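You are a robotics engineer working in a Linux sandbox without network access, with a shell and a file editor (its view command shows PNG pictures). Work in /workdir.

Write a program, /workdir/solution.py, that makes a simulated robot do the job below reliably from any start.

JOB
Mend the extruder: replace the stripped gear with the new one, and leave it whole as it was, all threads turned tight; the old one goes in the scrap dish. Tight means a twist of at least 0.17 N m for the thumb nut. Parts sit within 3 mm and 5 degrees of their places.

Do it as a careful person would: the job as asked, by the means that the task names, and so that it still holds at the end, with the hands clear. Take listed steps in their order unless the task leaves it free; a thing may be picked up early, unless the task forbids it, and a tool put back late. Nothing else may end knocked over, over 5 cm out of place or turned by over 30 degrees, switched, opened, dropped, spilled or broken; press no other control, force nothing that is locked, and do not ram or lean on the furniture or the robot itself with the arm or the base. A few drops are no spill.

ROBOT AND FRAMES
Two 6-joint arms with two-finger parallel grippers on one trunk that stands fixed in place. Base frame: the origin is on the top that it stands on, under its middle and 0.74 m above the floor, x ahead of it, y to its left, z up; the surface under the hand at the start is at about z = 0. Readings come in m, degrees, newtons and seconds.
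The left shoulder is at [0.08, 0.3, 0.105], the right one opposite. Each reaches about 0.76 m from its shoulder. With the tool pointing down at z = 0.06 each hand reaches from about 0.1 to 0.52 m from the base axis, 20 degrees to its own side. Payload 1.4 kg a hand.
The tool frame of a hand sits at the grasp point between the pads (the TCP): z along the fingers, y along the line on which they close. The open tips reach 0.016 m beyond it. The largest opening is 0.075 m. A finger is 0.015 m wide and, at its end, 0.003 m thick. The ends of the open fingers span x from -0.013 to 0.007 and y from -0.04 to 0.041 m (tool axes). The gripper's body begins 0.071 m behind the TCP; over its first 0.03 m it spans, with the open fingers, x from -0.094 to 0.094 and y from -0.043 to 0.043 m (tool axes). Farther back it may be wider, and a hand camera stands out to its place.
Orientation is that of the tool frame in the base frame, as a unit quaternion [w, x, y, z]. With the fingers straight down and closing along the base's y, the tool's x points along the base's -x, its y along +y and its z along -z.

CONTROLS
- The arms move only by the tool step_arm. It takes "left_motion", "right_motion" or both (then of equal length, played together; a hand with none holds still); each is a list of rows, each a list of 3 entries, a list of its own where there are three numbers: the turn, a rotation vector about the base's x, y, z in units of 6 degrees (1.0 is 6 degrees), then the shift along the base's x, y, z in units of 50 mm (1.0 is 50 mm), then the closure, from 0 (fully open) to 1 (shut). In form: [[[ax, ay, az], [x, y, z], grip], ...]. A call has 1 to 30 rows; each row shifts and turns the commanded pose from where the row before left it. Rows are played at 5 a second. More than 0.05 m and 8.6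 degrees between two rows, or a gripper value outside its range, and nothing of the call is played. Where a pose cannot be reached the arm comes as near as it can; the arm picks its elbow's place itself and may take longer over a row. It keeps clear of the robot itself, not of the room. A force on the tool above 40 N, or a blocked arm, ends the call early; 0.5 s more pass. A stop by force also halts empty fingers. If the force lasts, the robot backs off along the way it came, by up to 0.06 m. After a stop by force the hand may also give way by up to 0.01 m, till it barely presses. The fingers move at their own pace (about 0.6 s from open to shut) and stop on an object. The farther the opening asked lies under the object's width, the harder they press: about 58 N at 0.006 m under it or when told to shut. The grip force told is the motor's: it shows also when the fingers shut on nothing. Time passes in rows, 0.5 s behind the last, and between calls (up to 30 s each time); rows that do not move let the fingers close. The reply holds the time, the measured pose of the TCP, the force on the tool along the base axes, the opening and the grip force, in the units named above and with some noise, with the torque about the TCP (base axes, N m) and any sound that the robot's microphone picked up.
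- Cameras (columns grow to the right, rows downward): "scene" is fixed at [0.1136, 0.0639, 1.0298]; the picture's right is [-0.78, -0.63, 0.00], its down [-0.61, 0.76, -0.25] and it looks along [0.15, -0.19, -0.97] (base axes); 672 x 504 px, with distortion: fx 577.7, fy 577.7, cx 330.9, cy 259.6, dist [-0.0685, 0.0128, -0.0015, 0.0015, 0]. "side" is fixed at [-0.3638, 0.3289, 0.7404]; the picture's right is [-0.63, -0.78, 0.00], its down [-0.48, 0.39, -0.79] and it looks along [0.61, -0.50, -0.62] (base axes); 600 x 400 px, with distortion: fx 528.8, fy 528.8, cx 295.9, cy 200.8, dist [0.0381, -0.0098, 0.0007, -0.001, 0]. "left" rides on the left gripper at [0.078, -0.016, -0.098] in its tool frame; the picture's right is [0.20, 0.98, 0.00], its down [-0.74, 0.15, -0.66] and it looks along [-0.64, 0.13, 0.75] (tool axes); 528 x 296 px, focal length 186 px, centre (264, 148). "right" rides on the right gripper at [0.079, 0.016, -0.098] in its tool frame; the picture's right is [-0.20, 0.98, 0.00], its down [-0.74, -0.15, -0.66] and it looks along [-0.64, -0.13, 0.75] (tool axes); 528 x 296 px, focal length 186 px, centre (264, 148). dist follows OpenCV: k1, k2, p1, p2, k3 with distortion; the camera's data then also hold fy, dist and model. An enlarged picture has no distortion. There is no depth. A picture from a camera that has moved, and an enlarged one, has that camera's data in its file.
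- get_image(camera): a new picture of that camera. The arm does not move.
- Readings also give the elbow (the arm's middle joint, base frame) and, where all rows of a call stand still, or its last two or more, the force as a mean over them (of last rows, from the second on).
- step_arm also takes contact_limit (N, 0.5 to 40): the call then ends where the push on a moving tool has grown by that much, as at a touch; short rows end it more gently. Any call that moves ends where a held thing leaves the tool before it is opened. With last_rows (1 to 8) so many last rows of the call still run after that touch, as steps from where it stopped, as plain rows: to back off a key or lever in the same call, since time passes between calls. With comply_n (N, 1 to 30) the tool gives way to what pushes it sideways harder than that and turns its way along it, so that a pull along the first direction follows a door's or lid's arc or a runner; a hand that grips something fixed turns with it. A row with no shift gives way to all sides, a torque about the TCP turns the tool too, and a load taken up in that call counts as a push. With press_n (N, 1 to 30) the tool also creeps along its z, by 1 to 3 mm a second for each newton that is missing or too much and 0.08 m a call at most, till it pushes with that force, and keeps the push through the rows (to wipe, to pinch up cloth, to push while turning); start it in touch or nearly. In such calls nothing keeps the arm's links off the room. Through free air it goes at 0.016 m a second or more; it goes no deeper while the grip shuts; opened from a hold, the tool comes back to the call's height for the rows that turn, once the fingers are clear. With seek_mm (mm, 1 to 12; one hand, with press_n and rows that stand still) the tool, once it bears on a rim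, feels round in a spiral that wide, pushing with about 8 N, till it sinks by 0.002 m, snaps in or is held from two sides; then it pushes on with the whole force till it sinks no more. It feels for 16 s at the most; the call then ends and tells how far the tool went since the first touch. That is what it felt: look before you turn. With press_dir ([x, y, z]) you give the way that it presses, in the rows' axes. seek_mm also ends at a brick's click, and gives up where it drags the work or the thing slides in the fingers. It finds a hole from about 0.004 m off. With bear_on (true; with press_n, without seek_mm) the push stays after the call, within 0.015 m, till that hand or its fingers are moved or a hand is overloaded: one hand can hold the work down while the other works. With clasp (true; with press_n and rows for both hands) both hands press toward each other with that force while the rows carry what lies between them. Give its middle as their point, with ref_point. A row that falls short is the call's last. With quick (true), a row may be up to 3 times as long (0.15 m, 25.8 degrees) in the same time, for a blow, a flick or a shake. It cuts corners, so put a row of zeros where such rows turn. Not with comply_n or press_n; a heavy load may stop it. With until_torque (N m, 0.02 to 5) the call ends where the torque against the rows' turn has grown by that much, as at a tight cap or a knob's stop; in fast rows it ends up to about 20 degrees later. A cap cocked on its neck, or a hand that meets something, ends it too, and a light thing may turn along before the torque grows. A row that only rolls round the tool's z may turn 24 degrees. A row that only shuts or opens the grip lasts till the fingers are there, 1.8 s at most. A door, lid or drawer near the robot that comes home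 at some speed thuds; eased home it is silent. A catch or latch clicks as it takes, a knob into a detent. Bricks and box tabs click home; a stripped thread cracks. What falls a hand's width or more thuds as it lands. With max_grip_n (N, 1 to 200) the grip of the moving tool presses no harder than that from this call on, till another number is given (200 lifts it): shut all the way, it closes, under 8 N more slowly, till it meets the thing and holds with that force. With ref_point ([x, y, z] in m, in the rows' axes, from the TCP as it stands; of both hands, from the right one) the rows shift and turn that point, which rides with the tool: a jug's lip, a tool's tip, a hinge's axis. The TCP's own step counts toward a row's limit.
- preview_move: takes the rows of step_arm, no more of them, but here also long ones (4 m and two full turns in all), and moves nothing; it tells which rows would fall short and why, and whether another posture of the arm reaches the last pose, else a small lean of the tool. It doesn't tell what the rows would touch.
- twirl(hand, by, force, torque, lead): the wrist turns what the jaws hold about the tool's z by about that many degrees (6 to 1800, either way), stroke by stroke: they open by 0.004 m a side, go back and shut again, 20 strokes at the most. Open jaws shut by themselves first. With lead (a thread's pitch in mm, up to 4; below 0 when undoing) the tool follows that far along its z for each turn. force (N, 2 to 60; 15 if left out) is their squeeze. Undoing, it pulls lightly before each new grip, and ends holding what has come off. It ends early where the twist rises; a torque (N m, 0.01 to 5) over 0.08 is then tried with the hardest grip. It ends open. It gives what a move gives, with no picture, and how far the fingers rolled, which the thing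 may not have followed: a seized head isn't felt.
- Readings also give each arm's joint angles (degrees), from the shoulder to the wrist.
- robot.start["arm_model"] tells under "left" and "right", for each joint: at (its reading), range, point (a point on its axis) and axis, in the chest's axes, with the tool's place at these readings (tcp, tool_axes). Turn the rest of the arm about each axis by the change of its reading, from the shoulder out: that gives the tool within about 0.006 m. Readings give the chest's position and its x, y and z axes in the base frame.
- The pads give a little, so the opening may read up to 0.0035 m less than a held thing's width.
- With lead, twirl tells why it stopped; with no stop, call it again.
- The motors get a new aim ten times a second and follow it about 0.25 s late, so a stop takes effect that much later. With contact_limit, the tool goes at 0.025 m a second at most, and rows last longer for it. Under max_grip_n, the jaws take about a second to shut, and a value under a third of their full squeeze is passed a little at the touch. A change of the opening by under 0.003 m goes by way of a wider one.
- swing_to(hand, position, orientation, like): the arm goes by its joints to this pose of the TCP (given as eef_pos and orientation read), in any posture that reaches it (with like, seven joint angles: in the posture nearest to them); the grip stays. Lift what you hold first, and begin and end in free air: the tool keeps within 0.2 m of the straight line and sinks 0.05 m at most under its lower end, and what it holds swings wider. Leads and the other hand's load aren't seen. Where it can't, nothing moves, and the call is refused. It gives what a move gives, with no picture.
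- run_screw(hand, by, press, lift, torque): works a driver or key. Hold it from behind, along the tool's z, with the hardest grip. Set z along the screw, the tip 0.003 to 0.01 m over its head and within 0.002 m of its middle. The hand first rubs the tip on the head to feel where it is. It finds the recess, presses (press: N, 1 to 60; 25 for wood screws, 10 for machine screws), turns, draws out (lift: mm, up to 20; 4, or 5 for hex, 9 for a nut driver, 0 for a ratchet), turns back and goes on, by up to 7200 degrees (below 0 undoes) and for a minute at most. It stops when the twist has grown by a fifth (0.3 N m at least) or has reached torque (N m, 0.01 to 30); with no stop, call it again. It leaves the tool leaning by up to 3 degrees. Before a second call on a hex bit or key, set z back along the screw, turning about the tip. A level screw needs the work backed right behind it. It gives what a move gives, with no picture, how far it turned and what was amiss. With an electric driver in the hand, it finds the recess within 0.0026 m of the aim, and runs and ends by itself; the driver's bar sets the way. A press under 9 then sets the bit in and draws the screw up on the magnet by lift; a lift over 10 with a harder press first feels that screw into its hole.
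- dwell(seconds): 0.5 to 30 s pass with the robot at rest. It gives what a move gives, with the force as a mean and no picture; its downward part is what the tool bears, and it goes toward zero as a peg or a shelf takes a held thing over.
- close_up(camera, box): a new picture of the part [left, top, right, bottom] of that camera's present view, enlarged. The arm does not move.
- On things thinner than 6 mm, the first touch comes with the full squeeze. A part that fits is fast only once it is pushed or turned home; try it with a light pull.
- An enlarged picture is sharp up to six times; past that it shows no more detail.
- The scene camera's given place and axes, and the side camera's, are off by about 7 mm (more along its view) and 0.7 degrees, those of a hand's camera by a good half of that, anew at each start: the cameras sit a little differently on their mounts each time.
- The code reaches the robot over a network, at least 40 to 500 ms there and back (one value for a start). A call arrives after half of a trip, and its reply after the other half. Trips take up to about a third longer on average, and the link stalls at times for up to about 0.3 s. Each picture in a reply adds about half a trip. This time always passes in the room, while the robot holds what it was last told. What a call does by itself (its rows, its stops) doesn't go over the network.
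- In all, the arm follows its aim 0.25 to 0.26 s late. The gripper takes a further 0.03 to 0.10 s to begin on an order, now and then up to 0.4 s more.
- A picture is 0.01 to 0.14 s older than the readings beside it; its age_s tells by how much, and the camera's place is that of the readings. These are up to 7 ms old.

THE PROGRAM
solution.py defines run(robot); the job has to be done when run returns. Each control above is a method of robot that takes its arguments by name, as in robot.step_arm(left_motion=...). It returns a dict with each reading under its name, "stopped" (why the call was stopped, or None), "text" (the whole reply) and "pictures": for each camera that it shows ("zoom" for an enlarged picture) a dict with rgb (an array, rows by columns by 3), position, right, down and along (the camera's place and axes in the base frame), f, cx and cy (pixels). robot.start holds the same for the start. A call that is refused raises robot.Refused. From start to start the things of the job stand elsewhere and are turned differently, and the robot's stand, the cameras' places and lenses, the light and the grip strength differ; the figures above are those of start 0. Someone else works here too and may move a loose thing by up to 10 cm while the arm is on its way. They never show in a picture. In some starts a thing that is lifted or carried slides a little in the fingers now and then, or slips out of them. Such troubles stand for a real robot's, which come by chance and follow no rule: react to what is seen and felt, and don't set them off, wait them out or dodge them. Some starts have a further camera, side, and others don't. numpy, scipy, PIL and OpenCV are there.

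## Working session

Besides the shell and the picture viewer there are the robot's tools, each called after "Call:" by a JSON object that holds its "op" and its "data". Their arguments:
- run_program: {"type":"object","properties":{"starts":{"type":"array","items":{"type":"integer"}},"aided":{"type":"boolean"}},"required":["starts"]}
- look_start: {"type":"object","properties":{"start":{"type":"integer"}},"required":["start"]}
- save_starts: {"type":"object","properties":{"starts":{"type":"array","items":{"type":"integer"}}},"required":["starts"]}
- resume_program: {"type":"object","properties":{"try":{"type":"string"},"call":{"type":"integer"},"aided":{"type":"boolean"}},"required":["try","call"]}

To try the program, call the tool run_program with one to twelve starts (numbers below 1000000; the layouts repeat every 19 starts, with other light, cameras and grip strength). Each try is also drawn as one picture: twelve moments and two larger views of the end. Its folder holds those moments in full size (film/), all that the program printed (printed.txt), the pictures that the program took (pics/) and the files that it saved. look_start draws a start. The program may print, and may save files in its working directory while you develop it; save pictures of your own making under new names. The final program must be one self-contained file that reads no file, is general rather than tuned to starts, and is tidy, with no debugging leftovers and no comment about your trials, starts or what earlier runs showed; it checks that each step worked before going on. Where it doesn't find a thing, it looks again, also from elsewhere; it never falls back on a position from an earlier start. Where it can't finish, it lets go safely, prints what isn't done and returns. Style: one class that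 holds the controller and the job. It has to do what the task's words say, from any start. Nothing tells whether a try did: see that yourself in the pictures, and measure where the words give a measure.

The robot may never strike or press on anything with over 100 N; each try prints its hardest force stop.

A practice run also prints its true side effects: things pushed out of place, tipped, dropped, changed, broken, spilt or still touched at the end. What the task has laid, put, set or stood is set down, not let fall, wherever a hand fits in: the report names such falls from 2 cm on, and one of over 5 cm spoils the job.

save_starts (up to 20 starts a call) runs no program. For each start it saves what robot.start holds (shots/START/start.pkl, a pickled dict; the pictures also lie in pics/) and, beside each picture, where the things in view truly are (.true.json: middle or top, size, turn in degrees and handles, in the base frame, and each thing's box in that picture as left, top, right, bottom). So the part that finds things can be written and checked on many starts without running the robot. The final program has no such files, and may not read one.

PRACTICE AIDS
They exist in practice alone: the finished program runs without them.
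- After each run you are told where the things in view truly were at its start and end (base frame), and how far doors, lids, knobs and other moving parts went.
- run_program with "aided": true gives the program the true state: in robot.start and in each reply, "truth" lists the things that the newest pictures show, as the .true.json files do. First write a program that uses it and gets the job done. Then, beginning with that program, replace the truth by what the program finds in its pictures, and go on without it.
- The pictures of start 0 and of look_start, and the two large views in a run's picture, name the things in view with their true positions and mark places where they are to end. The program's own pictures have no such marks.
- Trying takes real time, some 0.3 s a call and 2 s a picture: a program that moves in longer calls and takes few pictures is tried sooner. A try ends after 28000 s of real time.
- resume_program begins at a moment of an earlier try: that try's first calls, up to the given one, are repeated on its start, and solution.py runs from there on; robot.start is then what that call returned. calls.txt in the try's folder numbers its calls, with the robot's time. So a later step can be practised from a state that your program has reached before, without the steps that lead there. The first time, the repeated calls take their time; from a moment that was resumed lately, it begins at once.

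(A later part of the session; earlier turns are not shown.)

```bash
cd /workdir; cat runs/003_start0/printed.txt | cut -c1-220; ls runs/003_start0 runs/003_start0/pics; ls /workdir
```

```text
/workdir/runs/003_start0
move [-0.1  0.   0.1] 5 real 1.05 t 1.2 [0.3582, 0.2957, 0.1705] [0.006, -0.003, 1.0, -0.005] [4.0, -1.1, 0.7] [0.4, 16.0, 0.0, 75.8, 87.5, 89.4, 0.7] None []
time: 1.2
left_eef_pos: [0.3582, 0.2957, 0.1705]
left_orientation: [0.006, -0.003, 1.0, -0.005]
left_wrist_force: [4.0, -1.1, 0.7]
left_ft_torque: [0.01, -0.01, -0.02]
left_width: 0.075
left_finger_force: 0.2
left_joint angles: [0.4, 16.0, 0.0, 75.8, 87.5, 89.4, 0.7]
left_elbow: [0.1531, 0.2991, 0.3593]
left hand out of reach, approached as far as the arm can: row 3 (row 3: joint 4 at its end (1 is at the shoulder); short by 0.026 m and 0.0 degrees)
right_eef_pos: [0.3993, -0.2964, 0.1305]
right_orientation: [0.003, 0.003, 1.0, 0.004]
right_wrist_force: [-0.8, -0.8, 0.9]
right_ft_torque: [0.01, 0.02, 0.01]
right_width: 0.075
right_finger_force: 0.0
right_joint angles: [0.3, 24.8, 0.0, 72.9, 81.9, 89.5, 0.7]
right_elbow: [0.1911, -0.299, 0.345]
left joints allow a turn about the tool's z of: [120.0, -120.0]
chest position: [0.0001, 0.0, 0.1053]
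chest axes: [[1.0, 0.0, 0.0], [0.0, 1.0, 0.0], [0.0, 0.0, 1.0]]
dict_keys(['stopped', 'text', 'time', 'left_eef_pos', 'left_orientation', 'left_wrist_force', 'left_ft_torque', 'left_width', 'left_finger_force', 'left_joint angles', 'left_elbow', 'left hand out of reach, approached as
move [-0.1232 -0.2557 -0.0005] 10 real 2.02 t 3.9 [0.2327, 0.0387, 0.1693] [0.002, 0.008, 1.0, -0.005] [-1.5, 1.9, -1.9] [50.3, 15.5, 0.0, 76.8, 87.2, 89.8, 49.4] None []
move [0 0 0] 2 real 0.8 t 4.9 [0.2313, 0.0377, 0.1698] [0.001, 0.002, 1.0, -0.004] [-0.7, 1.9, -0.7] [50.5, 15.6, 0.0, 76.6, 87.4, 89.8, 50.4] None []
move [0 0 0] 2 real 0.75 t 5.9 [0.2313, 0.0377, 0.1698] [0.001, 0.002, 1.0, -0.004] [-0.6, 1.4, -1.3] [50.5, 15.6, 0.0, 76.6, 87.4, 89.8, 50.4] None []
move [0 0 0] 2 real 1.7 t 7.0 [0.2313, 0.0376, 0.1698] [0.001, 0.002, 1.0, -0.004] [-1.2, 1.8, -0.4] [50.5, 15.6, 0.0, 76.6, 87.4, 89.8, 50.4] None []
taken dict_keys(['stopped', 'text', 'taken', 'pictures'])
move [0.001 0.    0.   ] 1 real 0.64 t 8.3 [0.233, 0.0382, 0.1692] [0.001, -0.001, 1.0, -0.003] [-1.8, 1.5, -0.9] [50.3, 15.7, 0.0, 76.6, 87.4, 89.9, 50.3] None []
move [0.001 0.    0.   ] 1 real 0.65 t 9.2 [0.2338, 0.0377, 0.1697] [0.002, -0.001, 1.0, -0.003] [-1.7, 1.9, -1.5] [50.2, 15.8, 0.0, 76.3, 87.5, 89.9, 50.3] None []
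move [0.001 0.    0.   ] 1 real 0.62 t 10.0 [0.2343, 0.0375, 0.1691] [0.001, -0.002, 1.0, -0.003] [-1.4, 1.7, -1.5] [50.2, 16.0, 0.0, 76.2, 87.5, 89.9, 50.3] None []
move [0.001 0.    0.   ] 1 real 0.62 t 10.8 [0.2356, 0.0378, 0.1686] [0.001, -0.003, 1.0, -0.003] [-1.0, 1.5, -1.6] [49.9, 16.1, 0.0, 76.1, 87.5, 89.9, 50.3] None []
move [0.001 0.    0.   ] 1 real 0.66 t 11.7 [0.2366, 0.0373, 0.1694] [0.002, -0.003, 1.0, -0.004] [-2.2, 1.9, -1.0] [49.9, 16.3, 0.0, 75.8, 87.5, 89.9, 50.3] None []
move [0.001 0.    0.   ] 1 real 0.67 t 12.5 [0.238, 0.0374, 0.1688] [0.001, -0.005, 1.0, -0.003] [-2.4, 1.5, -1.6] [49.7, 16.5, 0.0, 75.6, 87.5, 89.9, 50.3] None []
move [-0.001  0.     0.   ] 1 real 1.51 t 13.4 [0.2376, 0.0373, 0.169] [0.001, -0.004, 1.0, -0.003] [0.6, -0.2, -0.5] [49.7, 16.4, 0.0, 75.6, 87.5, 89.9, 50.3] None []
move [-0.001  0.     0.   ] 1 real 0.63 t 14.2 [0.2373, 0.0373, 0.169] [0.001, -0.004, 1.0, -0.003] [0.0, 0.1, 0.3] [49.8, 16.4, 0.0, 75.6, 87.6, 89.9, 50.3] None []
move [-0.001  0.     0.   ] 1 real 0.65 t 15.1 [0.2365, 0.0376, 0.1683] [0.0, -0.003, 1.0, -0.002] [1.1, -1.3, 0.6] [49.9, 16.4, 0.0, 75.9, 87.6, 89.9, 50.3] None []
move [-0.001  0.     0.   ] 1 real 0.64 t 15.9 [0.2365, 0.0377, 0.1683] [0.0, -0.003, 1.0, -0.002] [1.4, -2.0, 0.7] [49.9, 16.4, 0.0, 75.9, 87.6, 89.9, 50.3] None []
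move [-0.001  0.     0.   ] 1 real 0.66 t 16.7 [0.2352, 0.038, 0.1683] [0.0, -0.003, 1.0, -0.002] [2.2, -2.5, 0.6] [50.0, 16.2, 0.0, 76.1, 87.6, 89.9, 50.3] None []
move [-0.001  0.     0.   ] 1 real 0.74 t 17.6 [0.2339, 0.0381, 0.168] [-0.001, -0.002, 1.0, -0.001] [1.8, -2.6, 1.5] [50.1, 16.1, 0.0, 76.4, 87.5, 89.8, 50.3] None []
move [-0.001  0.     0.   ] 1 real 1.57 t 18.5 [0.2334, 0.0392, 0.1685] [-0.001, -0.002, 1.0, -0.002] [1.3, -1.8, 0.8] [50.1, 15.8, 0.0, 76.6, 87.5, 89.8, 50.3] None []
move [-0.001  0.     0.   ] 1 real 0.7 t 19.3 [0.233, 0.0387, 0.1684] [-0.002, -0.001, 1.0, -0.002] [1.1, -1.5, 0.3] [50.2, 15.8, 0.0, 76.6, 87.5, 89.8, 50.3] None []
move [-0.001  0.     0.   ] 1 real 0.76 t 20.2 [0.2316, 0.039, 0.1685] [-0.002, 0.0, 1.0, -0.001] [1.4, -1.5, 0.9] [50.3, 15.6, 0.0, 76.9, 87.5, 89.8, 50.4] None []
move [-0.001  0.     0.   ] 1 real 0.73 t 21.0 [0.2305, 0.0385, 0.1684] [-0.002, 0.002, 1.0, -0.001] [1.0, -1.3, 1.6] [50.5, 15.6, 0.0, 76.9, 87.5, 89.8, 50.4] None []
move [0.001 0.    0.   ] 1 real 0.73 t 21.8 [0.2305, 0.0385, 0.1684] [-0.002, 0.002, 1.0, -0.001] [1.1, -2.0, 1.2] [50.5, 15.6, 0.0, 76.9, 87.5, 89.8, 50.4] None []
move [0.001 0.    0.   ] 1 real 0.79 t 22.7 [0.2306, 0.0385, 0.1683] [-0.002, 0.001, 1.0, -0.001] [-0.4, 1.0, -0.8] [50.5, 15.6, 0.0, 76.8, 87.5, 89.8, 50.4] None []
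move [0.001 0.    0.   ] 1 real 1.64 t 23.5 [0.2317, 0.039, 0.1686] [-0.002, -0.001, 1.0, -0.001] [-0.2, 0.7, -1.2] [50.3, 15.6, 0.0, 76.8, 87.5, 89.8, 50.3] None []
move [0.001 0.    0.   ] 1 real 0.73 t 24.3 [0.2329, 0.0389, 0.1686] [-0.001, -0.002, 1.0, -0.002] [-2.5, 1.2, -2.3] [50.2, 15.7, 0.0, 76.7, 87.5, 89.8, 50.3] None []
move [0.    0.001 0.   ] 1 real 0.8 t 25.2 [0.2335, 0.0402, 0.1683] [-0.001, -0.004, 1.0, -0.002] [0.9, -1.5, 0.8] [49.9, 15.6, 0.0, 76.8, 87.5, 89.8, 50.3] None []
move [0.    0.001 0.   ] 1 real 0.72 t 26.0 [0.2337, 0.0405, 0.1685] [-0.001, -0.004, 1.0, -0.002] [0.9, -0.5, -0.1] [49.9, 15.6, 0.0, 76.8, 87.5, 89.8, 50.3] None []
move [0.    0.001 0.   ] 1 real 0.75 t 26.8 [0.2337, 0.041, 0.1689] [-0.002, -0.004, 1.0, -0.001] [1.5, -1.2, 1.7] [49.8, 15.5, 0.0, 76.9, 87.5, 89.8, 50.3] None []
move [0.    0.001 0.   ] 1 real 0.71 t 27.6 [0.2341, 0.0423, 0.1688] [-0.002, -0.006, 1.0, -0.001] [1.9, -2.4, 1.1] [49.6, 15.4, 0.0, 77.1, 87.5, 89.8, 50.3] None []
move [0.    0.001 0.   ] 1 real 0.85 t 28.6 [0.2336, 0.0431, 0.1688] [-0.002, -0.006, 1.0, -0.001] [1.1, -1.9, 0.5] [49.5, 15.2, 0.0, 77.3, 87.5, 89.8, 50.3] None []
move [0.    0.001 0.   ] 1 real 1.82 t 29.6 [0.2336, 0.0432, 0.1688] [-0.002, -0.006, 1.0, -0.001] [1.7, -2.1, 0.9] [49.5, 15.2, 0.0, 77.3, 87.5, 89.8, 50.2] None []
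move [ 0.    -0.001  0.   ] 1 real 0.76 t 30.4 [0.2336, 0.0432, 0.1688] [-0.002, -0.006, 1.0, -0.001] [2.2, -1.6, 0.8] [49.5, 15.2, 0.0, 77.3, 87.5, 89.8, 50.2] None []
move [ 0.    -0.001  0.   ] 1 real 0.74 t 31.3 [0.2332, 0.043, 0.1688] [-0.002, -0.005, 1.0, -0.001] [1.5, -2.2, 0.9] [49.6, 15.2, 0.0, 77.3, 87.5, 89.8, 50.3] None []
move [ 0.    -0.001  0.   ] 1 real 0.72 t 32.1 [0.2332, 0.0425, 0.1688] [-0.002, -0.005, 1.0, -0.001] [-1.0, 0.2, -1.6] [49.7, 15.3, 0.0, 77.3, 87.5, 89.8, 50.3] None []
move [ 0.    -0.001  0.   ] 1 real 0.84 t 32.9 [0.2331, 0.042, 0.1688] [-0.002, -0.004, 1.0, -0.001] [-1.2, 1.9, -1.0] [49.8, 15.3, 0.0, 77.2, 87.5, 89.8, 50.3] None []
move [ 0.    -0.001  0.   ] 1 real 0.96 t 33.8 [0.2327, 0.0411, 0.1691] [-0.001, -0.004, 1.0, -0.002] [-1.5, 1.4, -0.9] [49.9, 15.3, 0.0, 77.1, 87.5, 89.8, 50.3] None []
move [ 0.    -0.001  0.   ] 1 real 1.59 t 34.6 [0.233, 0.0399, 0.1687] [-0.001, -0.003, 1.0, -0.002] [-1.3, 1.5, -1.1] [50.0, 15.6, 0.0, 76.8, 87.5, 89.8, 50.3] None []
move [ 0.    -0.001  0.   ] 1 real 0.73 t 35.4 [0.2333, 0.0388, 0.1694] [0.0, -0.002, 1.0, -0.003] [-0.6, 1.9, -1.4] [50.1, 15.7, 0.0, 76.5, 87.5, 89.8, 50.3] None []
move [ 0.    -0.001  0.   ] 1 real 0.74 t 36.3 [0.2339, 0.0375, 0.1693] [0.001, -0.002, 1.0, -0.003] [-1.6, 1.2, -1.0] [50.2, 15.9, 0.0, 76.1, 87.5, 89.8, 50.3] None []
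move [ 0.    -0.001  0.   ] 1 real 0.69 t 37.1 [0.2334, 0.0368, 0.1691] [0.0, 0.0, 1.0, -0.003] [-0.5, 1.5, -0.2] [50.4, 16.0, 0.0, 76.1, 87.5, 89.8, 50.3] None []
move [ 0.    -0.001  0.   ] 1 real 0.78 t 37.9 [0.2337, 0.0363, 0.1686] [0.0, 0.0, 1.0, -0.002] [-1.5, 1.7, -1.4] [50.3, 16.2, 0.0, 76.0, 87.5, 89.8, 50.3] None []
move [0.    0.001 0.   ] 1 real 0.71 t 38.8 [0.2338, 0.0365, 0.1688] [0.0, 0.0, 1.0, -0.003] [0.4, -1.2, 1.3] [50.3, 16.2, 0.0, 76.0, 87.5, 89.8, 50.3] None []
move [0.    0.001 0.   ] 1 real 0.74 t 39.6 [0.2345, 0.0369, 0.169] [0.0, -0.002, 1.0, -0.002] [-0.2, 0.1, 0.6] [50.2, 16.2, 0.0, 76.0, 87.5, 89.8, 50.3] None []
move [0.    0.001 0.   ] 1 real 1.56 t 40.4 [0.2338, 0.0378, 0.1681] [-0.001, -0.001, 1.0, -0.002] [1.4, -1.8, 1.2] [50.2, 16.1, 0.0, 76.2, 87.5, 89.8, 50.3] None []
move [0.    0.001 0.   ] 1 real 0.71 t 41.2 [0.2339, 0.0384, 0.1683] [-0.001, -0.003, 1.0, -0.002] [1.0, -2.8, 0.7] [50.1, 16.0, 0.0, 76.4, 87.5, 89.8, 50.3] None []
move [0.    0.    0.001] 1 real 0.75 t 42.1 [0.2339, 0.0385, 0.1683] [-0.001, -0.003, 1.0, -0.002] [2.8, -1.6, 0.7] [50.1, 16.0, 0.0, 76.4, 87.5, 89.8, 50.3] None []
move [0.    0.    0.001] 1 real 0.77 t 42.9 [0.2339, 0.0385, 0.1683] [-0.001, -0.003, 1.0, -0.002] [0.9, -2.2, 0.8] [50.1, 16.0, 0.0, 76.4, 87.5, 89.8, 50.3] None []
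move [0.    0.    0.001] 1 real 0.72 t 43.8 [0.2338, 0.0382, 0.1688] [-0.001, -0.002, 1.0, -0.002] [-0.7, 0.1, -0.8] [50.1, 16.0, 0.0, 76.2, 87.6, 89.8, 50.3] None []
move [0.    0.    0.001] 1 real 0.69 t 44.6 [0.2341, 0.0387, 0.169] [-0.001, -0.003, 1.0, -0.002] [0.3, -0.7, -0.4] [50.0, 16.0, 0.0, 76.2, 87.7, 89.8, 50.3] None []
move [0.    0.    0.001] 1 real 0.8 t 45.4 [0.2341, 0.0387, 0.169] [-0.001, -0.003, 1.0, -0.002] [0.2, 0.2, -1.0] [50.0, 16.0, 0.0, 76.2, 87.7, 89.8, 50.3] None []
move [0.    0.    0.001] 1 real 1.67 t 46.3 [0.2338, 0.0387, 0.1693] [-0.001, -0.003, 1.0, -0.002] [0.6, -0.6, -0.4] [50.0, 15.9, 0.0, 76.2, 87.8, 89.8, 50.3] None []
move [ 0.     0.    -0.001] 1 real 0.7 t 47.1 [0.2337, 0.0387, 0.1694] [-0.001, -0.003, 1.0, -0.002] [0.7, -1.0, -1.0] [50.0, 15.9, 0.0, 76.2, 87.8, 89.8, 50.3] None []
move [ 0.     0.    -0.001] 1 real 0.79 t 48.1 [0.2329, 0.0394, 0.1686] [-0.002, -0.002, 1.0, -0.001] [1.0, -1.9, 0.8] [50.1, 15.8, 0.0, 76.6, 87.7, 89.8, 50.3] None []
move [ 0.     0.    -0.001] 1 real 0.71 t 48.9 [0.2326, 0.0399, 0.1684] [-0.003, -0.002, 1.0, 0.0] [1.3, -2.1, 0.8] [50.1, 15.7, 0.0, 76.8, 87.7, 89.8, 50.3] None []
move [ 0.     0.    -0.001] 1 real 0.7 t 49.7 [0.2324, 0.0401, 0.1682] [-0.003, -0.002, 1.0, 0.0] [1.6, -2.0, 0.7] [50.1, 15.7, 0.0, 76.9, 87.6, 89.8, 50.3] None []
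move [ 0.     0.    -0.001] 1 real 0.74 t 50.6 [0.232, 0.0414, 0.1663] [-0.004, -0.002, 1.0, 0.003] [1.7, -1.7, 0.8] [50.0, 15.7, 0.0, 77.4, 87.5, 89.8, 50.3] None []
move [ 0.     0.    -0.001] 1 real 1.56 t 51.4 [0.2322, 0.0415, 0.1654] [-0.004, -0.002, 1.0, 0.003] [1.2, -1.5, 1.2] [49.9, 15.6, 0.0, 77.6, 87.3, 89.8, 50.3] None []
move [ 0.     0.    -0.001] 1 real 0.73 t 52.2 [0.2322, 0.0415, 0.1648] [-0.004, -0.002, 1.0, 0.003] [0.9, -1.9, 1.8] [50.0, 15.6, 0.0, 77.9, 87.1, 89.8, 50.3] None []
move [ 0.     0.    -0.001] 1 real 0.76 t 53.1 [0.2324, 0.0414, 0.1639] [-0.004, -0.002, 1.0, 0.003] [1.7, -2.4, 0.9] [50.0, 15.6, 0.0, 78.0, 86.9, 89.8, 50.3] None []
move [ 0.     0.    -0.001] 1 real 0.72 t 53.9 [0.2328, 0.041, 0.163] [-0.004, -0.004, 1.0, 0.002] [1.3, -0.6, 0.2] [49.9, 15.6, 0.0, 78.2, 86.6, 89.8, 50.3] None []
move [ 0.     0.    -0.001] 1 real 0.72 t 54.7 [0.233, 0.0408, 0.1629] [-0.004, -0.004, 1.0, 0.002] [0.6, -2.0, 1.6] [49.9, 15.6, 0.0, 78.2, 86.5, 89.8, 50.3] None []
move [0.    0.    0.001] 1 real 0.71 t 55.6 [0.233, 0.0408, 0.1628] [-0.004, -0.004, 1.0, 0.002] [-0.2, -0.2, 1.1] [49.9, 15.6, 0.0, 78.3, 86.5, 89.8, 50.3] None []
move [0.    0.    0.001] 1 real 0.71 t 56.4 [0.2327, 0.0407, 0.163] [-0.003, -0.003, 1.0, 0.002] [0.6, -0.7, 0.1] [50.0, 15.6, 0.0, 78.2, 86.6, 89.8, 50.3] None []
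move [0.    0.    0.001] 1 real 1.78 t 57.2 [0.2333, 0.0393, 0.1647] [-0.002, -0.003, 1.0, -0.001] [-0.7, 0.6, -0.5] [50.0, 15.6, 0.0, 77.7, 86.6, 89.8, 50.3] None []
move [0.    0.    0.001] 1 real 0.73 t 58.1 [0.2338, 0.0396, 0.1651] [-0.001, -0.003, 1.0, -0.002] [-1.0, 1.7, -1.5] [49.9, 15.6, 0.0, 77.7, 86.7, 89.8, 50.3] None []
{'stopped': None, 'text': 'left hand would fall short: row 1 (row 1: joint 4 at its end (1 is at the shoulder); short by 0.192 m and 0.0 degrees; no clear posture reaches the last pose from here; it does with the tool tu
runs/003_start0:
calls.txt
film
film.png
pics
printed.txt
solution.py

runs/003_start0/pics:
000_left.json
000_left.png
000_right.json
000_right.png
000_scene.json
000_scene.png
000_side.json
000_side.png
007_left.json
007_left.png
008_zoom.json
008_zoom.png
009_scene.json
009_scene.png
pics
runs
shots
solution.py
start0
```

```bash
cd /workdir/runs/003_start0/pics; cat 007_left.json; echo; cat 008_zoom.json; python3 -c "
import cv2,numpy as np
a=cv2.imread('007_left.png');b=cv2.imread('008_zoom.png');c=cv2.imread('009_scene.png')
print(a.shape,b.shape)
L=np.vstack([a,b]); L=cv2.resize(L,None,fx=1.5,fy=1.5)
c=cv2.resize(c,(int(672*L.shape[0]/504),L.shape[0]))
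cv2.imwrite('/tmp/m1.png',np.hstack([L,c]))"
```

```text
{"position": [0.1532, 0.0223, 0.2668], "right": [-0.1998, 0.9798, -0.008], "down": [0.7373, 0.1557, 0.6574], "along": [0.6453, 0.1253, -0.7535], "f": 186.5, "cx": 264.0, "cy": 148.0, "age_s": 0.035}
{"position": [0.1532, 0.0223, 0.2668], "right": [-0.1997, 0.9798, -0.0081], "down": [0.7373, 0.1556, 0.6574], "along": [0.6454, 0.1253, -0.7535], "f": 373.0, "cx": 264.0, "cy": 236.0, "age_s": 0.039}(296, 528, 3) (296, 528, 3)
```

View /tmp/m1.png

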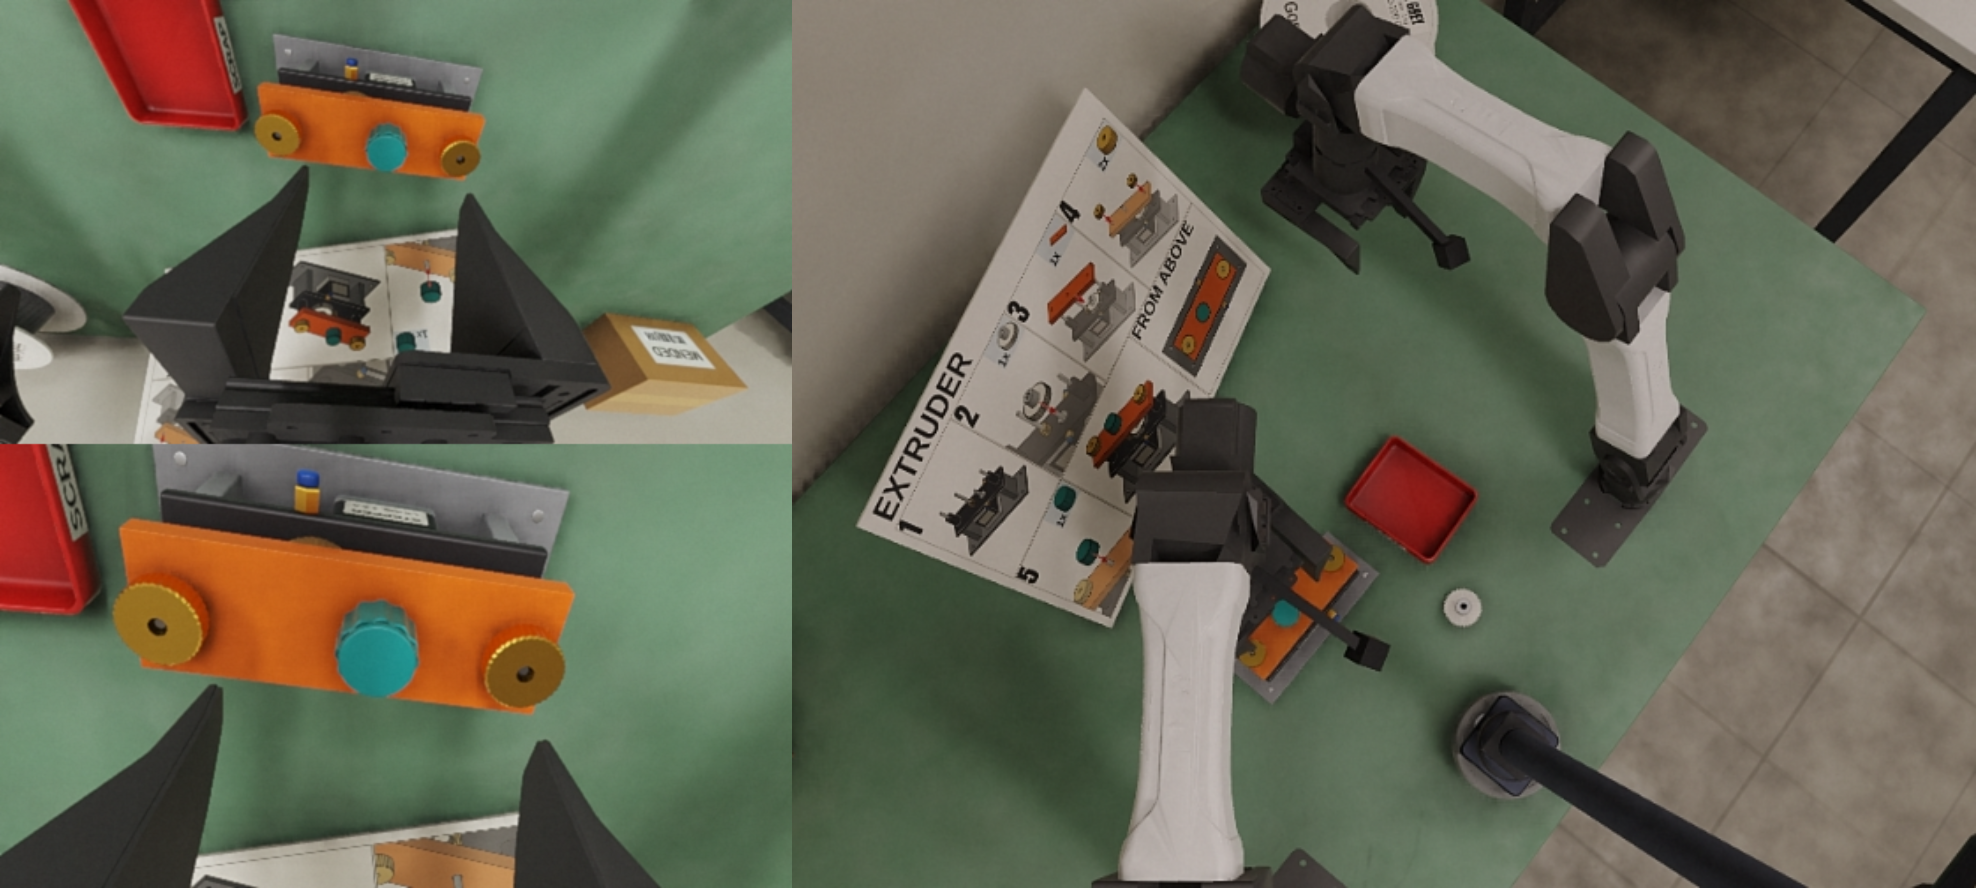

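```bash
mkdir -p /workdir/dev; cd /workdir/dev; cat > kin.py <<'E'
import numpy as np, pickle
from scipy.spatial.transform import Rotation as Rot
class Kin:
    def __init__(s,start,h):
        m=start['arm_model'][h]; k=[0,1,3,4,5,6]
        c=np.array(start['chest position'])
        s.q0=np.radians(np.array(m['at'])[k]); s.lim=np.radians(np.array(m['range'])[k])
        s.pt=np.array(m['point'])[k]+c; s.ax=np.array(m['axis'])[k]; s.ax/=np.linalg.norm(s.ax,axis=1)[:,None]
        s.p0=np.array(m['tcp'])+c; s.R0=Rot.from_matrix(np.array(m['tool_axes']).T).as_matrix()
    def fk(s,q,jac=False):
        R=np.eye(3); t=np.zeros(3); A=[];P=[]
        for i in range(6):
            A.append(R@s.ax[i]);P.append(R@s.pt[i]+t)
            Ri=Rot.from_rotvec(s.ax[i]*(q[i]-s.q0[i])).as_matrix()
            t=t+R@(s.pt[i]-Ri@s.pt[i]); R=R@Ri
        p=R@s.p0+t
        if jac:
            A=np.array(A);P=np.array(P)
            return p,R@s.R0,np.vstack([np.cross(A,p-P).T,A.T])
        return p,R@s.R0
    def ik(s,p,R,q=None):
        q=s.q0.copy() if q is None else q.copy()
        for i in range(60):
            a,B,J=s.fk(q,True)
            e=np.r_[p-a,Rot.from_matrix(R@B.T).as_rotvec()]
            if np.abs(e).max()<1e-5: return q
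            d=np.linalg.solve(J.T@J+1e-5*np.eye(6),J.T@e)
            q+=d*min(1,0.4/np.abs(d).max())
        return None
if __name__=='__main__':
    d=pickle.load(open('../shots/0/start.pkl','rb'))
    k=Kin(d,'left')
    print(k.fk(np.radians([50.3,15.5,76.8,87.2,89.8,49.4])))
    D=np.diag([-1.,1,-1])
    for z in (0.01,0.07,0.1,0.12,0.14,0.16,0.18):
        print('z',z)
        for r in (0.1,0.13,0.16,0.2,0.25,0.3,0.35,0.4,0.45,0.5,0.53,0.56,0.59):
            q=k.ik(np.array([0.06+r,0.3,z]),D)
            print('  r',r,None if q is None else np.degrees(q[1:4]).round(0),end='')
        print()
E
python3 kin.py
```

```text
(array([0.23266908, 0.03884207, 0.16949604]), array([[-0.99987042,  0.01582624,  0.00294559],
       [ 0.01579915,  0.99983465, -0.00900355],
       [-0.00308759, -0.00895585, -0.99995513]]))
z 0.01
  r 0.1 [-25. 150.  54.]  r 0.13 [-16. 145.  51.]  r 0.16 [ -9. 140.  49.]  r 0.2 [  0. 132.  48.]  r 0.25 [ 11. 120.  49.]  r 0.3 [ 21. 107.  52.]  r 0.35 [31. 92. 57.]  r 0.4 [42. 73. 65.]  r 0.45 [57. 46. 77.]  r 0.5 None  r 0.53 None  r 0.56 None  r 0.59 None
z 0.07
  r 0.1 [-29. 139.  70.]  r 0.13 [-21. 134.  67.]  r 0.16 [-14. 129.  64.]  r 0.2 [ -5. 122.  63.]  r 0.25 [  6. 111.  63.]  r 0.3 [17. 98. 65.]  r 0.35 [28. 82. 70.]  r 0.4 [41. 62. 77.]  r 0.45 None  r 0.5 None  r 0.53 None  r 0.56 None  r 0.59 None
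z 0.1
  r 0.1 [-29. 132.  77.]  r 0.13 [-22. 128.  74.]  r 0.16 [-15. 123.  72.]  r 0.2 [ -6. 116.  70.]  r 0.25 [  5. 105.  70.]  r 0.3 [16. 92. 72.]  r 0.35 [27. 76. 76.]  r 0.4 [41. 54. 85.]  r 0.45 None  r 0.5 None  r 0.53 None  r 0.56 None  r 0.59 None
z 0.12
  r 0.1 [-29. 127.  82.]  r 0.13 [-22. 123.  78.]  r 0.16 [-15. 119.  76.]  r 0.2 [ -6. 112.  75.]  r 0.25 [  5. 101.  74.]  r 0.3 [16. 88. 76.]  r 0.35 [28. 71. 81.]  r 0.4 [43. 47. 90.]  r 0.45 None  r 0.5 None  r 0.53 None  r 0.56 None  r 0.59 None
z 0.14
  r 0.1 [-28. 122.  86.]  r 0.13 [-21. 119.  83.]  r 0.16 [-15. 114.  81.]  r 0.2 [ -6. 107.  79.]  r 0.25 [ 5. 96. 79.]  r 0.3 [16. 83. 81.]  r 0.35 [28. 66. 86.]  r 0.4 [45. 37. 97.]  r 0.45 None  r 0.5 None  r 0.53 None  r 0.56 None  r 0.59 None
z 0.16
  r 0.1 [-27. 117.  90.]  r 0.13 [-21. 114.  87.]  r 0.16 [-14. 109.  85.]  r 0.2 [ -6. 102.  84.]  r 0.25 [ 5. 91. 84.]  r 0.3 [17. 78. 86.]  r 0.35 [30. 59. 91.]  r 0.4 None  r 0.45 None  r 0.5 None  r 0.53 None  r 0.56 None  r 0.59 None
z 0.18
  r 0.1 [-26. 112.  94.]  r 0.13 [-20. 108.  92.]  r 0.16 [-13. 104.  90.]  r 0.2 [-5. 97. 88.]  r 0.25 [ 6. 86. 88.]  r 0.3 [18. 72. 91.]  r 0.35 [32. 51. 97.]  r 0.4 None  r 0.45 None  r 0.5 None  r 0.53 None  r 0.56 None  r 0.59 None
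```

```bash
cd /workdir; cat > /tmp/b.py <<'E'
import pickle,numpy as np,cv2
ims=[]
for s in range(19):
    d=pickle.load(open(f'shots/{s}/start.pkl','rb'))
    print(s,d['left_eef_pos'],d['right_eef_pos'],d['left_orientation'],d['left_joint angles'],'dist' in d['pictures']['left'])
    if s in (2,3,5,8,17,16):
        im=d['pictures']['side']['rgb'][:,:,::-1].copy()
        im=cv2.resize(im,(660,440))
        cv2.putText(im,str(s),(5,25),0,1,(0,0,255),2)
        ims.append(im)
cv2.imwrite('/tmp/m1.png',np.vstack([np.hstack(ims[i:i+3]) for i in (0,3)]))
E
python3 /tmp/b.py
```

```text
0 [0.4, 0.2962, 0.1301] [0.3993, -0.2966, 0.1305] [0.004, -0.004, 1.0, -0.004] [0.3, 24.9, 0.0, 73.0, 81.7, 89.5, 0.7] False
1 [0.309, 0.2971, 0.1273] [0.4, -0.2969, 0.1304] [0.004, -0.004, 1.0, -0.004] [0.3, 4.1, 0.0, 99.7, 75.7, 89.6, 0.7] False
2 [0.3087, 0.297, 0.1395] [0.3988, -0.2967, 0.1307] [0.003, -0.003, 1.0, -0.004] [0.3, 4.2, 0.0, 96.9, 78.5, 89.6, 0.7] False
3 [0.3085, 0.2967, 0.1299] [0.3998, -0.2964, 0.1306] [0.004, -0.003, 1.0, -0.003] [0.3, 4.1, 0.0, 99.2, 76.3, 89.6, 0.7] False
4 [0.3995, 0.2964, 0.1303] [0.3993, -0.2973, 0.1309] [0.003, -0.005, 1.0, -0.005] [0.2, 24.9, 0.0, 72.9, 81.8, 89.4, 0.8] False
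5 [0.3088, 0.2969, 0.1456] [0.3997, -0.2967, 0.1308] [0.004, -0.004, 1.0, -0.004] [0.3, 4.2, 0.0, 95.5, 79.9, 89.6, 0.8] False
6 [0.3086, 0.2962, 0.1362] [0.3995, -0.2965, 0.1306] [0.004, -0.004, 1.0, -0.005] [0.3, 4.1, 0.0, 97.8, 77.7, 89.4, 0.8] False
7 [0.3993, 0.2967, 0.1222] [0.3994, -0.2967, 0.1306] [0.003, -0.004, 1.0, -0.003] [0.3, 24.6, 0.0, 75.2, 79.9, 89.6, 0.7] False
8 [0.3974, 0.296, 0.1317] [0.3996, -0.2978, 0.1305] [-0.001, -0.004, 1.0, -0.005] [0.3, 24.9, 0.0, 72.6, 82.6, 89.4, 0.8] False
9 [0.3993, 0.2968, 0.1305] [0.3998, -0.2978, 0.1305] [0.003, -0.003, 1.0, -0.004] [0.2, 24.9, 0.0, 72.9, 81.9, 89.5, 0.6] False
10 [0.3994, 0.2967, 0.1301] [0.3995, -0.2967, 0.1307] [0.004, -0.005, 1.0, -0.004] [0.2, 24.8, 0.0, 72.9, 81.8, 89.5, 0.8] False
11 [0.3996, 0.2962, 0.1238] [0.3994, -0.2967, 0.1307] [0.004, -0.003, 1.0, -0.005] [0.3, 24.6, 0.0, 74.7, 80.2, 89.4, 0.7] False
12 [0.3994, 0.2965, 0.13] [0.3994, -0.2965, 0.1305] [0.003, -0.004, 1.0, -0.004] [0.2, 24.8, 0.0, 73.1, 81.7, 89.5, 0.7] False
13 [0.3998, 0.2965, 0.1125] [0.3994, -0.2964, 0.1307] [0.004, -0.004, 1.0, -0.004] [0.3, 24.5, 0.0, 77.5, 77.5, 89.6, 0.7] False
14 [0.3084, 0.2967, 0.1298] [0.3989, -0.2968, 0.1305] [0.004, -0.003, 1.0, -0.004] [0.3, 4.0, 0.0, 99.3, 76.3, 89.5, 0.7] False
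15 [0.3079, 0.2967, 0.1298] [0.3994, -0.2967, 0.1306] [0.003, -0.003, 1.0, -0.004] [0.3, 4.0, 0.0, 99.3, 76.4, 89.5, 0.7] False
16 [0.3079, 0.2967, 0.1299] [0.3994, -0.2966, 0.1306] [0.003, -0.004, 1.0, -0.004] [0.3, 4.1, 0.0, 99.2, 76.4, 89.5, 0.8] False
17 [0.3997, 0.2964, 0.1167] [0.3088, -0.2969, 0.1301] [0.004, -0.004, 1.0, -0.005] [0.3, 24.6, 0.0, 76.4, 78.5, 89.4, 0.7] False
18 [0.3087, 0.2965, 0.1352] [0.3996, -0.2969, 0.1308] [0.004, -0.003, 1.0, -0.005] [0.3, 4.1, 0.0, 98.0, 77.5, 89.4, 0.7] False
```

View /tmp/m1.png

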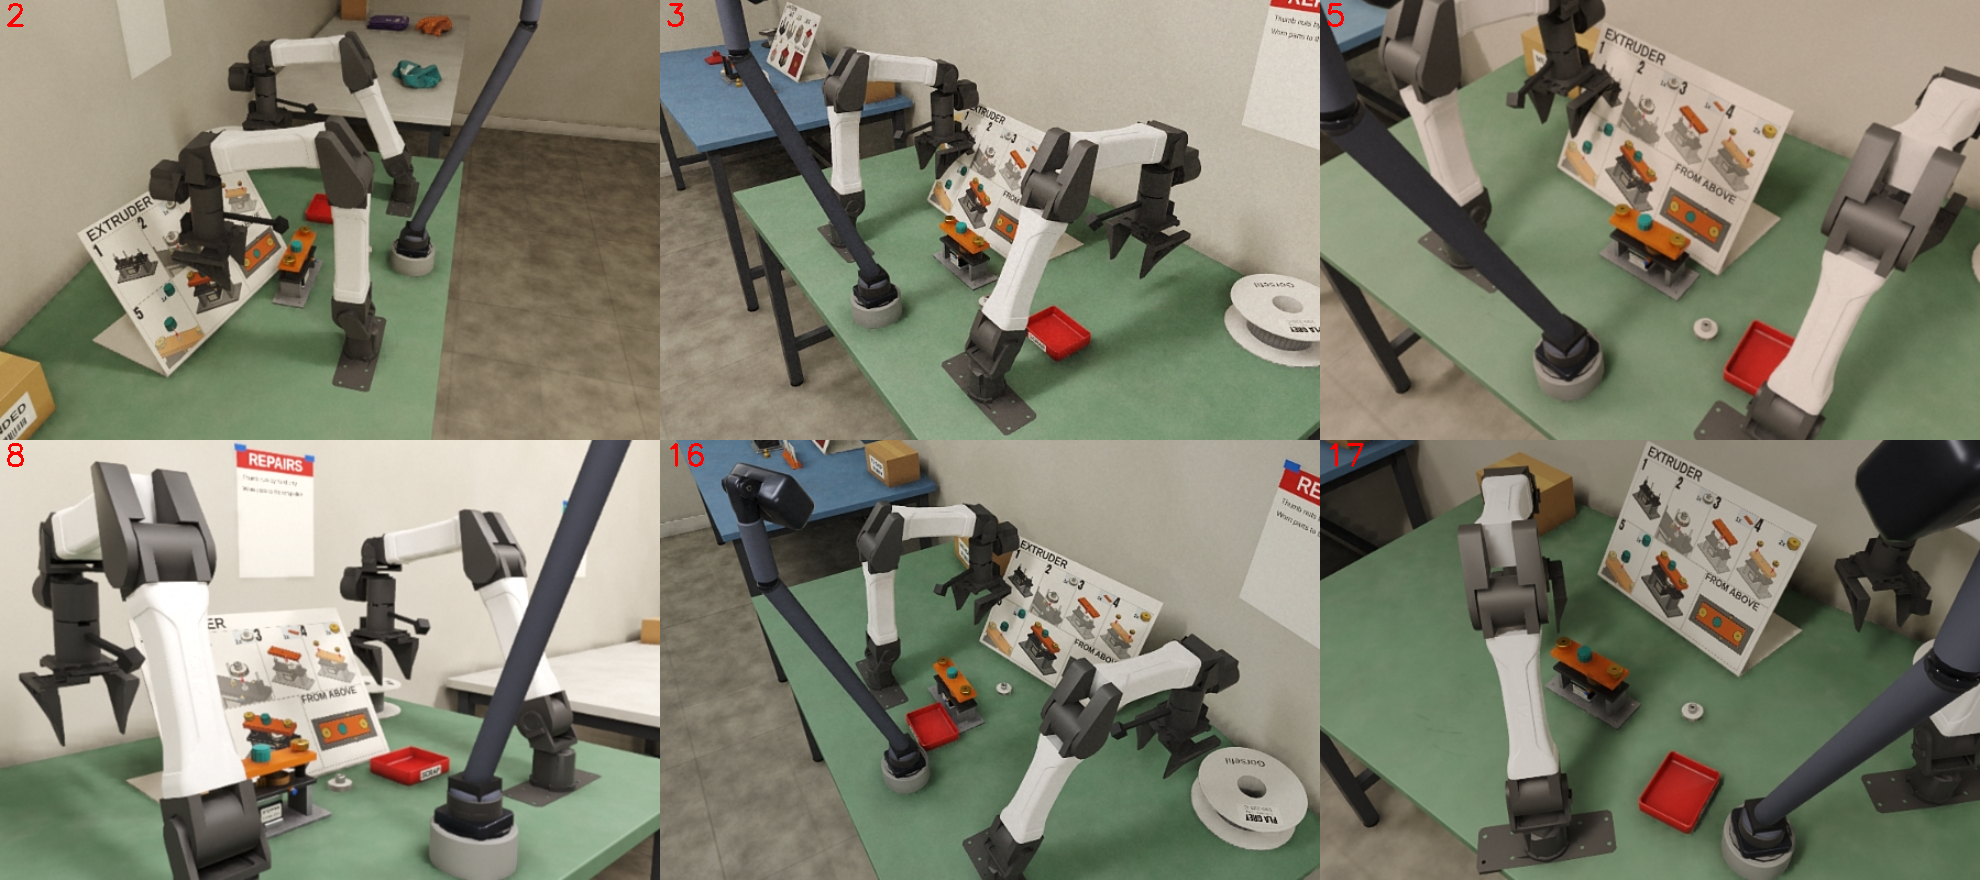

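```bash
cd /workdir/dev; cat > base.py <<'E'
import numpy as np, cv2, pickle, time
from scipy.spatial.transform import Rotation as Rot
from kin import Kin
DOWN=np.diag([-1.,1,-1])
def rz(deg): return Rot.from_euler('z',deg,degrees=True).as_matrix()
def rv(v): return Rot.from_rotvec(v).as_matrix()
def lg(R): return Rot.from_matrix(R).as_rotvec()
class Base:
    def __init__(s,robot):
        s.r=robot; s.last=robot.start; s.log=[]
        s.kin={h:Kin(robot.start,h) for h in ('left','right')}
        s.grip={'left':0,'right':0}
    def pose(s,h):
        q=s.last[h+'_orientation']
        return np.array(s.last[h+'_eef_pos']), Rot.from_quat([q[1],q[2],q[3],q[0]]).as_matrix()
    def q(s,h): return np.radians(np.array(s.last[h+'_joint angles'])[[0,1,3,4,5,6]])
    def show(s,h,tag=''):
        l=s.last
        ex={k:v for k,v in l.items() if not (k.startswith(('left_','right_','chest','left joints','right joints')) or k in('text','time','pictures','stopped','truth'))}
        print(tag,'t',l['time'],l[h+'_eef_pos'],'F',l[h+'_wrist_force'],'T',l[h+'_ft_torque'],'w',l[h+'_width'],l[h+'_finger_force'],'q',[l[h+'_joint angles'][i] for i in (0,1,3,4,5,6)],l['stopped'] or '',ex or '')
    def rel(s,h,dp,dr=(0,0,0),g=None,n=None,**k):
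        if g is not None: s.grip[h]=g
        n=n or int(max(1,np.ceil(np.linalg.norm(dp)/0.03),np.ceil(np.degrees(np.linalg.norm(dr))/8)))
        rows=[[list(np.degrees(dr)/6/n),list(np.array(dp)/0.05/n),s.grip[h]]]*n
        s.last=s.r.step_arm(**{h+'_motion':rows},**k)
        return s.last
    def goto(s,h,p,R,it=1,tol=0.0005,**k):
        for i in range(it):
            a,B=s.pose(h)
            if i and np.linalg.norm(p-a)<tol: break
            s.rel(h,p-a,lg(R@B.T),**k)
    def snap(s,h,box=None,tag=''):
        r=s.r.close_up(camera=h,box=box or [0,0,528,296])
        c=dict(r['pictures']['zoom']); c['tag']=tag; c['h']=h
        c['read']={k:v for k,v in s.last.items() if k not in('text','pictures')}
        s.log.append(c); return c
    def save(s): pickle.dump(s.log,open('log.pkl','wb'))
E
cat > ../solution.py <<'E'
import sys; sys.path.insert(0,'/workdir/dev')
from base import *
def run(robot):
    b=Base(robot)
    E=np.array([0.235,0.03,0.09])
    def look(h,tag):
        b.rel(h,[0,0,0],n=1)
        c=b.snap(h,tag=tag+'_full')
        d=np.array([0.235,0.03,0.06])-c['position']; z=d@c['along']
        u=c['cx']+c['f']*(d@c['right'])/z; v=c['cy']+c['f']*(d@c['down'])/z
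        u=int(np.clip(u,132,396)); v=int(np.clip(v,74,222))
        b.snap(h,[u-132,v-74,u+132,v+74],tag); b.show(h,tag)
    for h,sg in (('left',1),('right',-1)):
        p0,R0=b.pose(h)
        b.goto(h,np.array([0.25,sg*0.25,0.16]),DOWN)
        for g in (0,0.3,0.6,1):
            b.rel(h,[0,0,0],g=g,n=5); b.snap(h,tag='fing'); b.snap(h,[176,80,352,179],'fing3')
        b.rel(h,[0,0,0],g=0,n=4)
        for (x,y,z,yaw,tilt) in [(0.235,0.04,0.16,0,0),(0.235,0.04,0.16,-40,0),(0.235,0.04,0.16,-90,0),(0.235,0.04,0.16,-130,0),(0.235,0.09,0.15,-40,0),(0.235,-0.02,0.15,-40,0),(0.2,0.04,0.16,-40,10),(0.25,0.04,0.15,-40,-10),(0.16,0.04,0.15,0,0),(0.16,0.04,0.13,0,25),(0.235,0.04,0.16,0,0),(0.235,0.04,0.16,40,0)]:
            y=0.03+(y-0.03)*sg if sg>0 else 0.0-(y-0.03)
            R=rv(np.radians([0,-tilt,0]))@rz(yaw*sg)@DOWN
            b.goto(h,np.array([x,y,z]),R,it=2)
            look(h,f'{h}{yaw}')
        b.goto(h,np.array([0.25,sg*0.28,0.16]),DOWN)
    b.save()
E
```

```text
(no output)
```

Call:
{"op": "run_program", "data": {"starts": [0]}}

```text
start 0: the program ran to its end; ended at 122 s after 150 calls; force stops 0; side effects: none; picture: runs/004_start0/film.png
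truly, at the start (base frame, m): new gear middle [0.113, -0.08, 0.01], turned -165.0 degrees; extruder cover middle [0.235, 0.03, 0.087], turned -90.0 degrees; thumb nut middle [0.235, 0.086, 0.099], turned -90.0 degrees; thumb nut middle [0.235, -0.026, 0.099], turned -90.0 degrees; feed knob middle [0.235, 0.039, 0.103], turned -90.0 degrees; stripped gear middle [0.235, 0.015, 0.069], turned -90.0 degrees; scrap top [0.222, -0.133, 0.004], turned -176.0 degrees; scrap dish middle [0.222, -0.133, 0.013], turned -176.0 degrees; leaflet middle [0.531, -0.01, 0.133], turned -72.0 degrees; filament spool middle [0.615, -0.51, 0.033], turned 144.0 degrees; stock carton middle [0.615, 0.55, 0.055], turned -95.0 degrees
truly, at the end (base frame, m): new gear middle [0.113, -0.08, 0.01], turned -165.0 degrees; extruder cover middle [0.235, 0.03, 0.087], turned -90.0 degrees; thumb nut middle [0.235, 0.086, 0.099], turned -90.0 degrees; thumb nut middle [0.235, -0.026, 0.099], turned -90.0 degrees; feed knob middle [0.235, 0.039, 0.103], turned -90.0 degrees; stripped gear middle [0.235, 0.015, 0.069], turned -90.0 degrees; scrap top [0.222, -0.133, 0.004], turned -176.0 degrees; scrap dish middle [0.222, -0.133, 0.013], turned -176.0 degrees; leaflet middle [0.531, -0.01, 0.133], turned -72.0 degrees; filament spool middle [0.615, -0.51, 0.033], turned 144.0 degrees
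0.02, 0.01, -0.01] w 0.0749 0.0 q [58.6, 29.0, 62.5, 87.4, 90.0, 19.1]  
left-40 t 40.6 [0.2012, 0.0398, 0.1602] F [0.6, -2.0, 1.3] T [0.0, 0.0, 0.0] w 0.0749 0.1 q [63.5, 9.8, 85.2, 79.8, 99.4, 23.0]  
left-40 t 44.0 [0.2417, 0.0388, 0.1509] F [-2.6, 1.5, -1.6] T [-0.03, -0.03, -0.02] w 0.0749 0.0 q [51.7, 22.4, 72.4, 87.5, 86.6, 12.7]  
left0 t 47.7 [0.1596, 0.0389, 0.1486] F [-0.6, 0.8, -0.8] T [0.03, 0.02, -0.04] w 0.0749 0.1 q [61.2, 5.7, 93.3, 81.2, 90.1, 62.8]  
left0 t 51.2 [0.1634, 0.0396, 0.1298] F [0.3, -2.5, 0.3] T [0.03, 0.04, -0.03] w 0.0749 0.1 q [75.1, -2.6, 105.7, 69.7, 115.3, 73.8]  
left0 t 54.7 [0.2298, 0.0434, 0.1621] F [-1.1, 1.1, -0.9] T [0.0, -0.05, 0.0] w 0.0749 0.1 q [49.8, 15.8, 78.4, 87.2, 89.1, 49.0]  
left40 t 58.7 [0.235, 0.04, 0.1603] F [0.2, 1.0, -0.5] T [-0.01, 0.04, -0.01] w 0.0749 0.0 q [47.8, 9.0, 86.9, 84.1, 89.6, 88.7]  
right0 t 77.8 [0.2336, -0.011, 0.1586] F [-1.6, -0.7, -0.8] T [0.0, 0.03, 0.04] w 0.075 0.0 q [52.8, 21.0, 71.9, 87.2, 89.7, 53.4]  
right-40 t 81.2 [0.2351, -0.0111, 0.1573] F [-0.8, -1.3, -1.4] T [0.08, 0.03, -0.05] w 0.075 0.0 q [55.0, 23.8, 68.2, 87.6, 90.0, 30.2]  
right-90 t 85.7 [0.2363, -0.0102, 0.1568] F [0.9, 2.8, 0.0] T [0.0, 0.02, 0.0] w 0.075 0.2 q [62.1, 24.2, 67.8, 87.5, 90.0, -27.6]  
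right-130 t 89.8 [0.2362, -0.0085, 0.1618] F [-0.4, -2.6, -0.5] T [-0.01, -0.01, 0.01] w 0.075 0.0 q [65.5, 19.4, 73.3, 86.9, 90.0, -64.6]  
right-40 t 94.9 [0.2349, -0.0583, 0.1498] F [0.4, 3.2, 0.5] T [-0.03, 0.0, 0.0] w 0.075 0.1 q [52.2, 15.6, 81.1, 83.4, 90.1, 13.4]  
right-40 t 98.4 [0.2346, 0.0174, 0.1488] F [0.0, -0.6, -0.9] T [0.01, -0.02, 0.04] w 0.075 0.1 q [58.9, 29.6, 61.4, 87.3, 90.0, 19.5]  
right-40 t 101.5 [0.2024, -0.0097, 0.16] F [0.2, -0.6, 0.5] T [-0.03, 0.04, 0.06] w 0.075 0.0 q [65.7, 16.7, 76.6, 82.2, 100.0, 25.9]  
right-40 t 104.6 [0.2338, -0.0093, 0.1539] F [-0.4, -0.5, 0.7] T [-0.04, -0.04, -0.01] w 0.075 0.2 q [56.4, 25.2, 67.1, 87.5, 88.9, 17.5]  
right0 t 108.2 [0.1603, -0.0079, 0.149] F [1.8, 2.0, 0.4] T [-0.04, 0.04, 0.01] w 0.075 0.1 q [63.6, 11.4, 86.6, 81.7, 90.0, 65.4]  
right0 t 111.8 [0.1631, -0.0096, 0.1303] F [-0.2, -0.5, -1.5] T [0.0, 0.03, -0.04] w 0.075 0.2 q [76.6, 3.8, 99.1, 70.6, 115.5, 75.9]  
right0 t 115.3 [0.2345, -0.011, 0.1595] F [1.3, 1.4, 0.4] T [0.0, -0.07, -0.01] w 0.075 0.0 q [52.8, 21.0, 71.7, 87.2, 89.8, 52.8]  
right40 t 119.2 [0.234, -0.0099, 0.1599] F [0.3, -0.1, -1.0] T [0.0, -0.01, -0.03] w 0.075 0.0 q [51.4, 14.2, 80.7, 85.2, 89.7, 92.6]
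```

```bash
cd /workdir/dev; cat > mont.py <<'E'
import sys,pickle,cv2,numpy as np
def mont(ims,path,cols=3,w=660,labels=None):
    out=[]
    for i,im in enumerate(ims):
        h=int(w*296/528)
        k=min(w/im.shape[1],h/im.shape[0]); a=cv2.resize(im,None,fx=k,fy=k,interpolation=cv2.INTER_AREA if k<1 else cv2.INTER_LINEAR)
        c=np.zeros((h,w,3),np.uint8); c[:a.shape[0],:a.shape[1]]=a[:h,:w]
        if labels: cv2.putText(c,str(labels[i]),(4,16),0,0.55,(0,255,255),2)
        out.append(c)
    while len(out)%cols: out.append(out[0]*0)
    cv2.imwrite(path,np.vstack([np.hstack(out[i:i+cols]) for i in range(0,len(out),cols)]))
if __name__=='__main__':
    L=pickle.load(open(sys.argv[1],'rb'))
    idx=eval(sys.argv[2]) if len(sys.argv)>2 else range(len(L))
    idx=[i for i in idx if i<len(L)]
    cols=int(sys.argv[3]) if len(sys.argv)>3 else 3
    mont([L[i]['rgb'][:,:,::-1] for i in idx],'/tmp/m1.png',cols,min(1056,1980//cols),[f"{i} {L[i]['tag']}" for i in idx])
E
python3 mont.py ../runs/004_start0/log.pkl "list(range(8))+list(range(9,32,2))" 4
```

```text
(no output)
```

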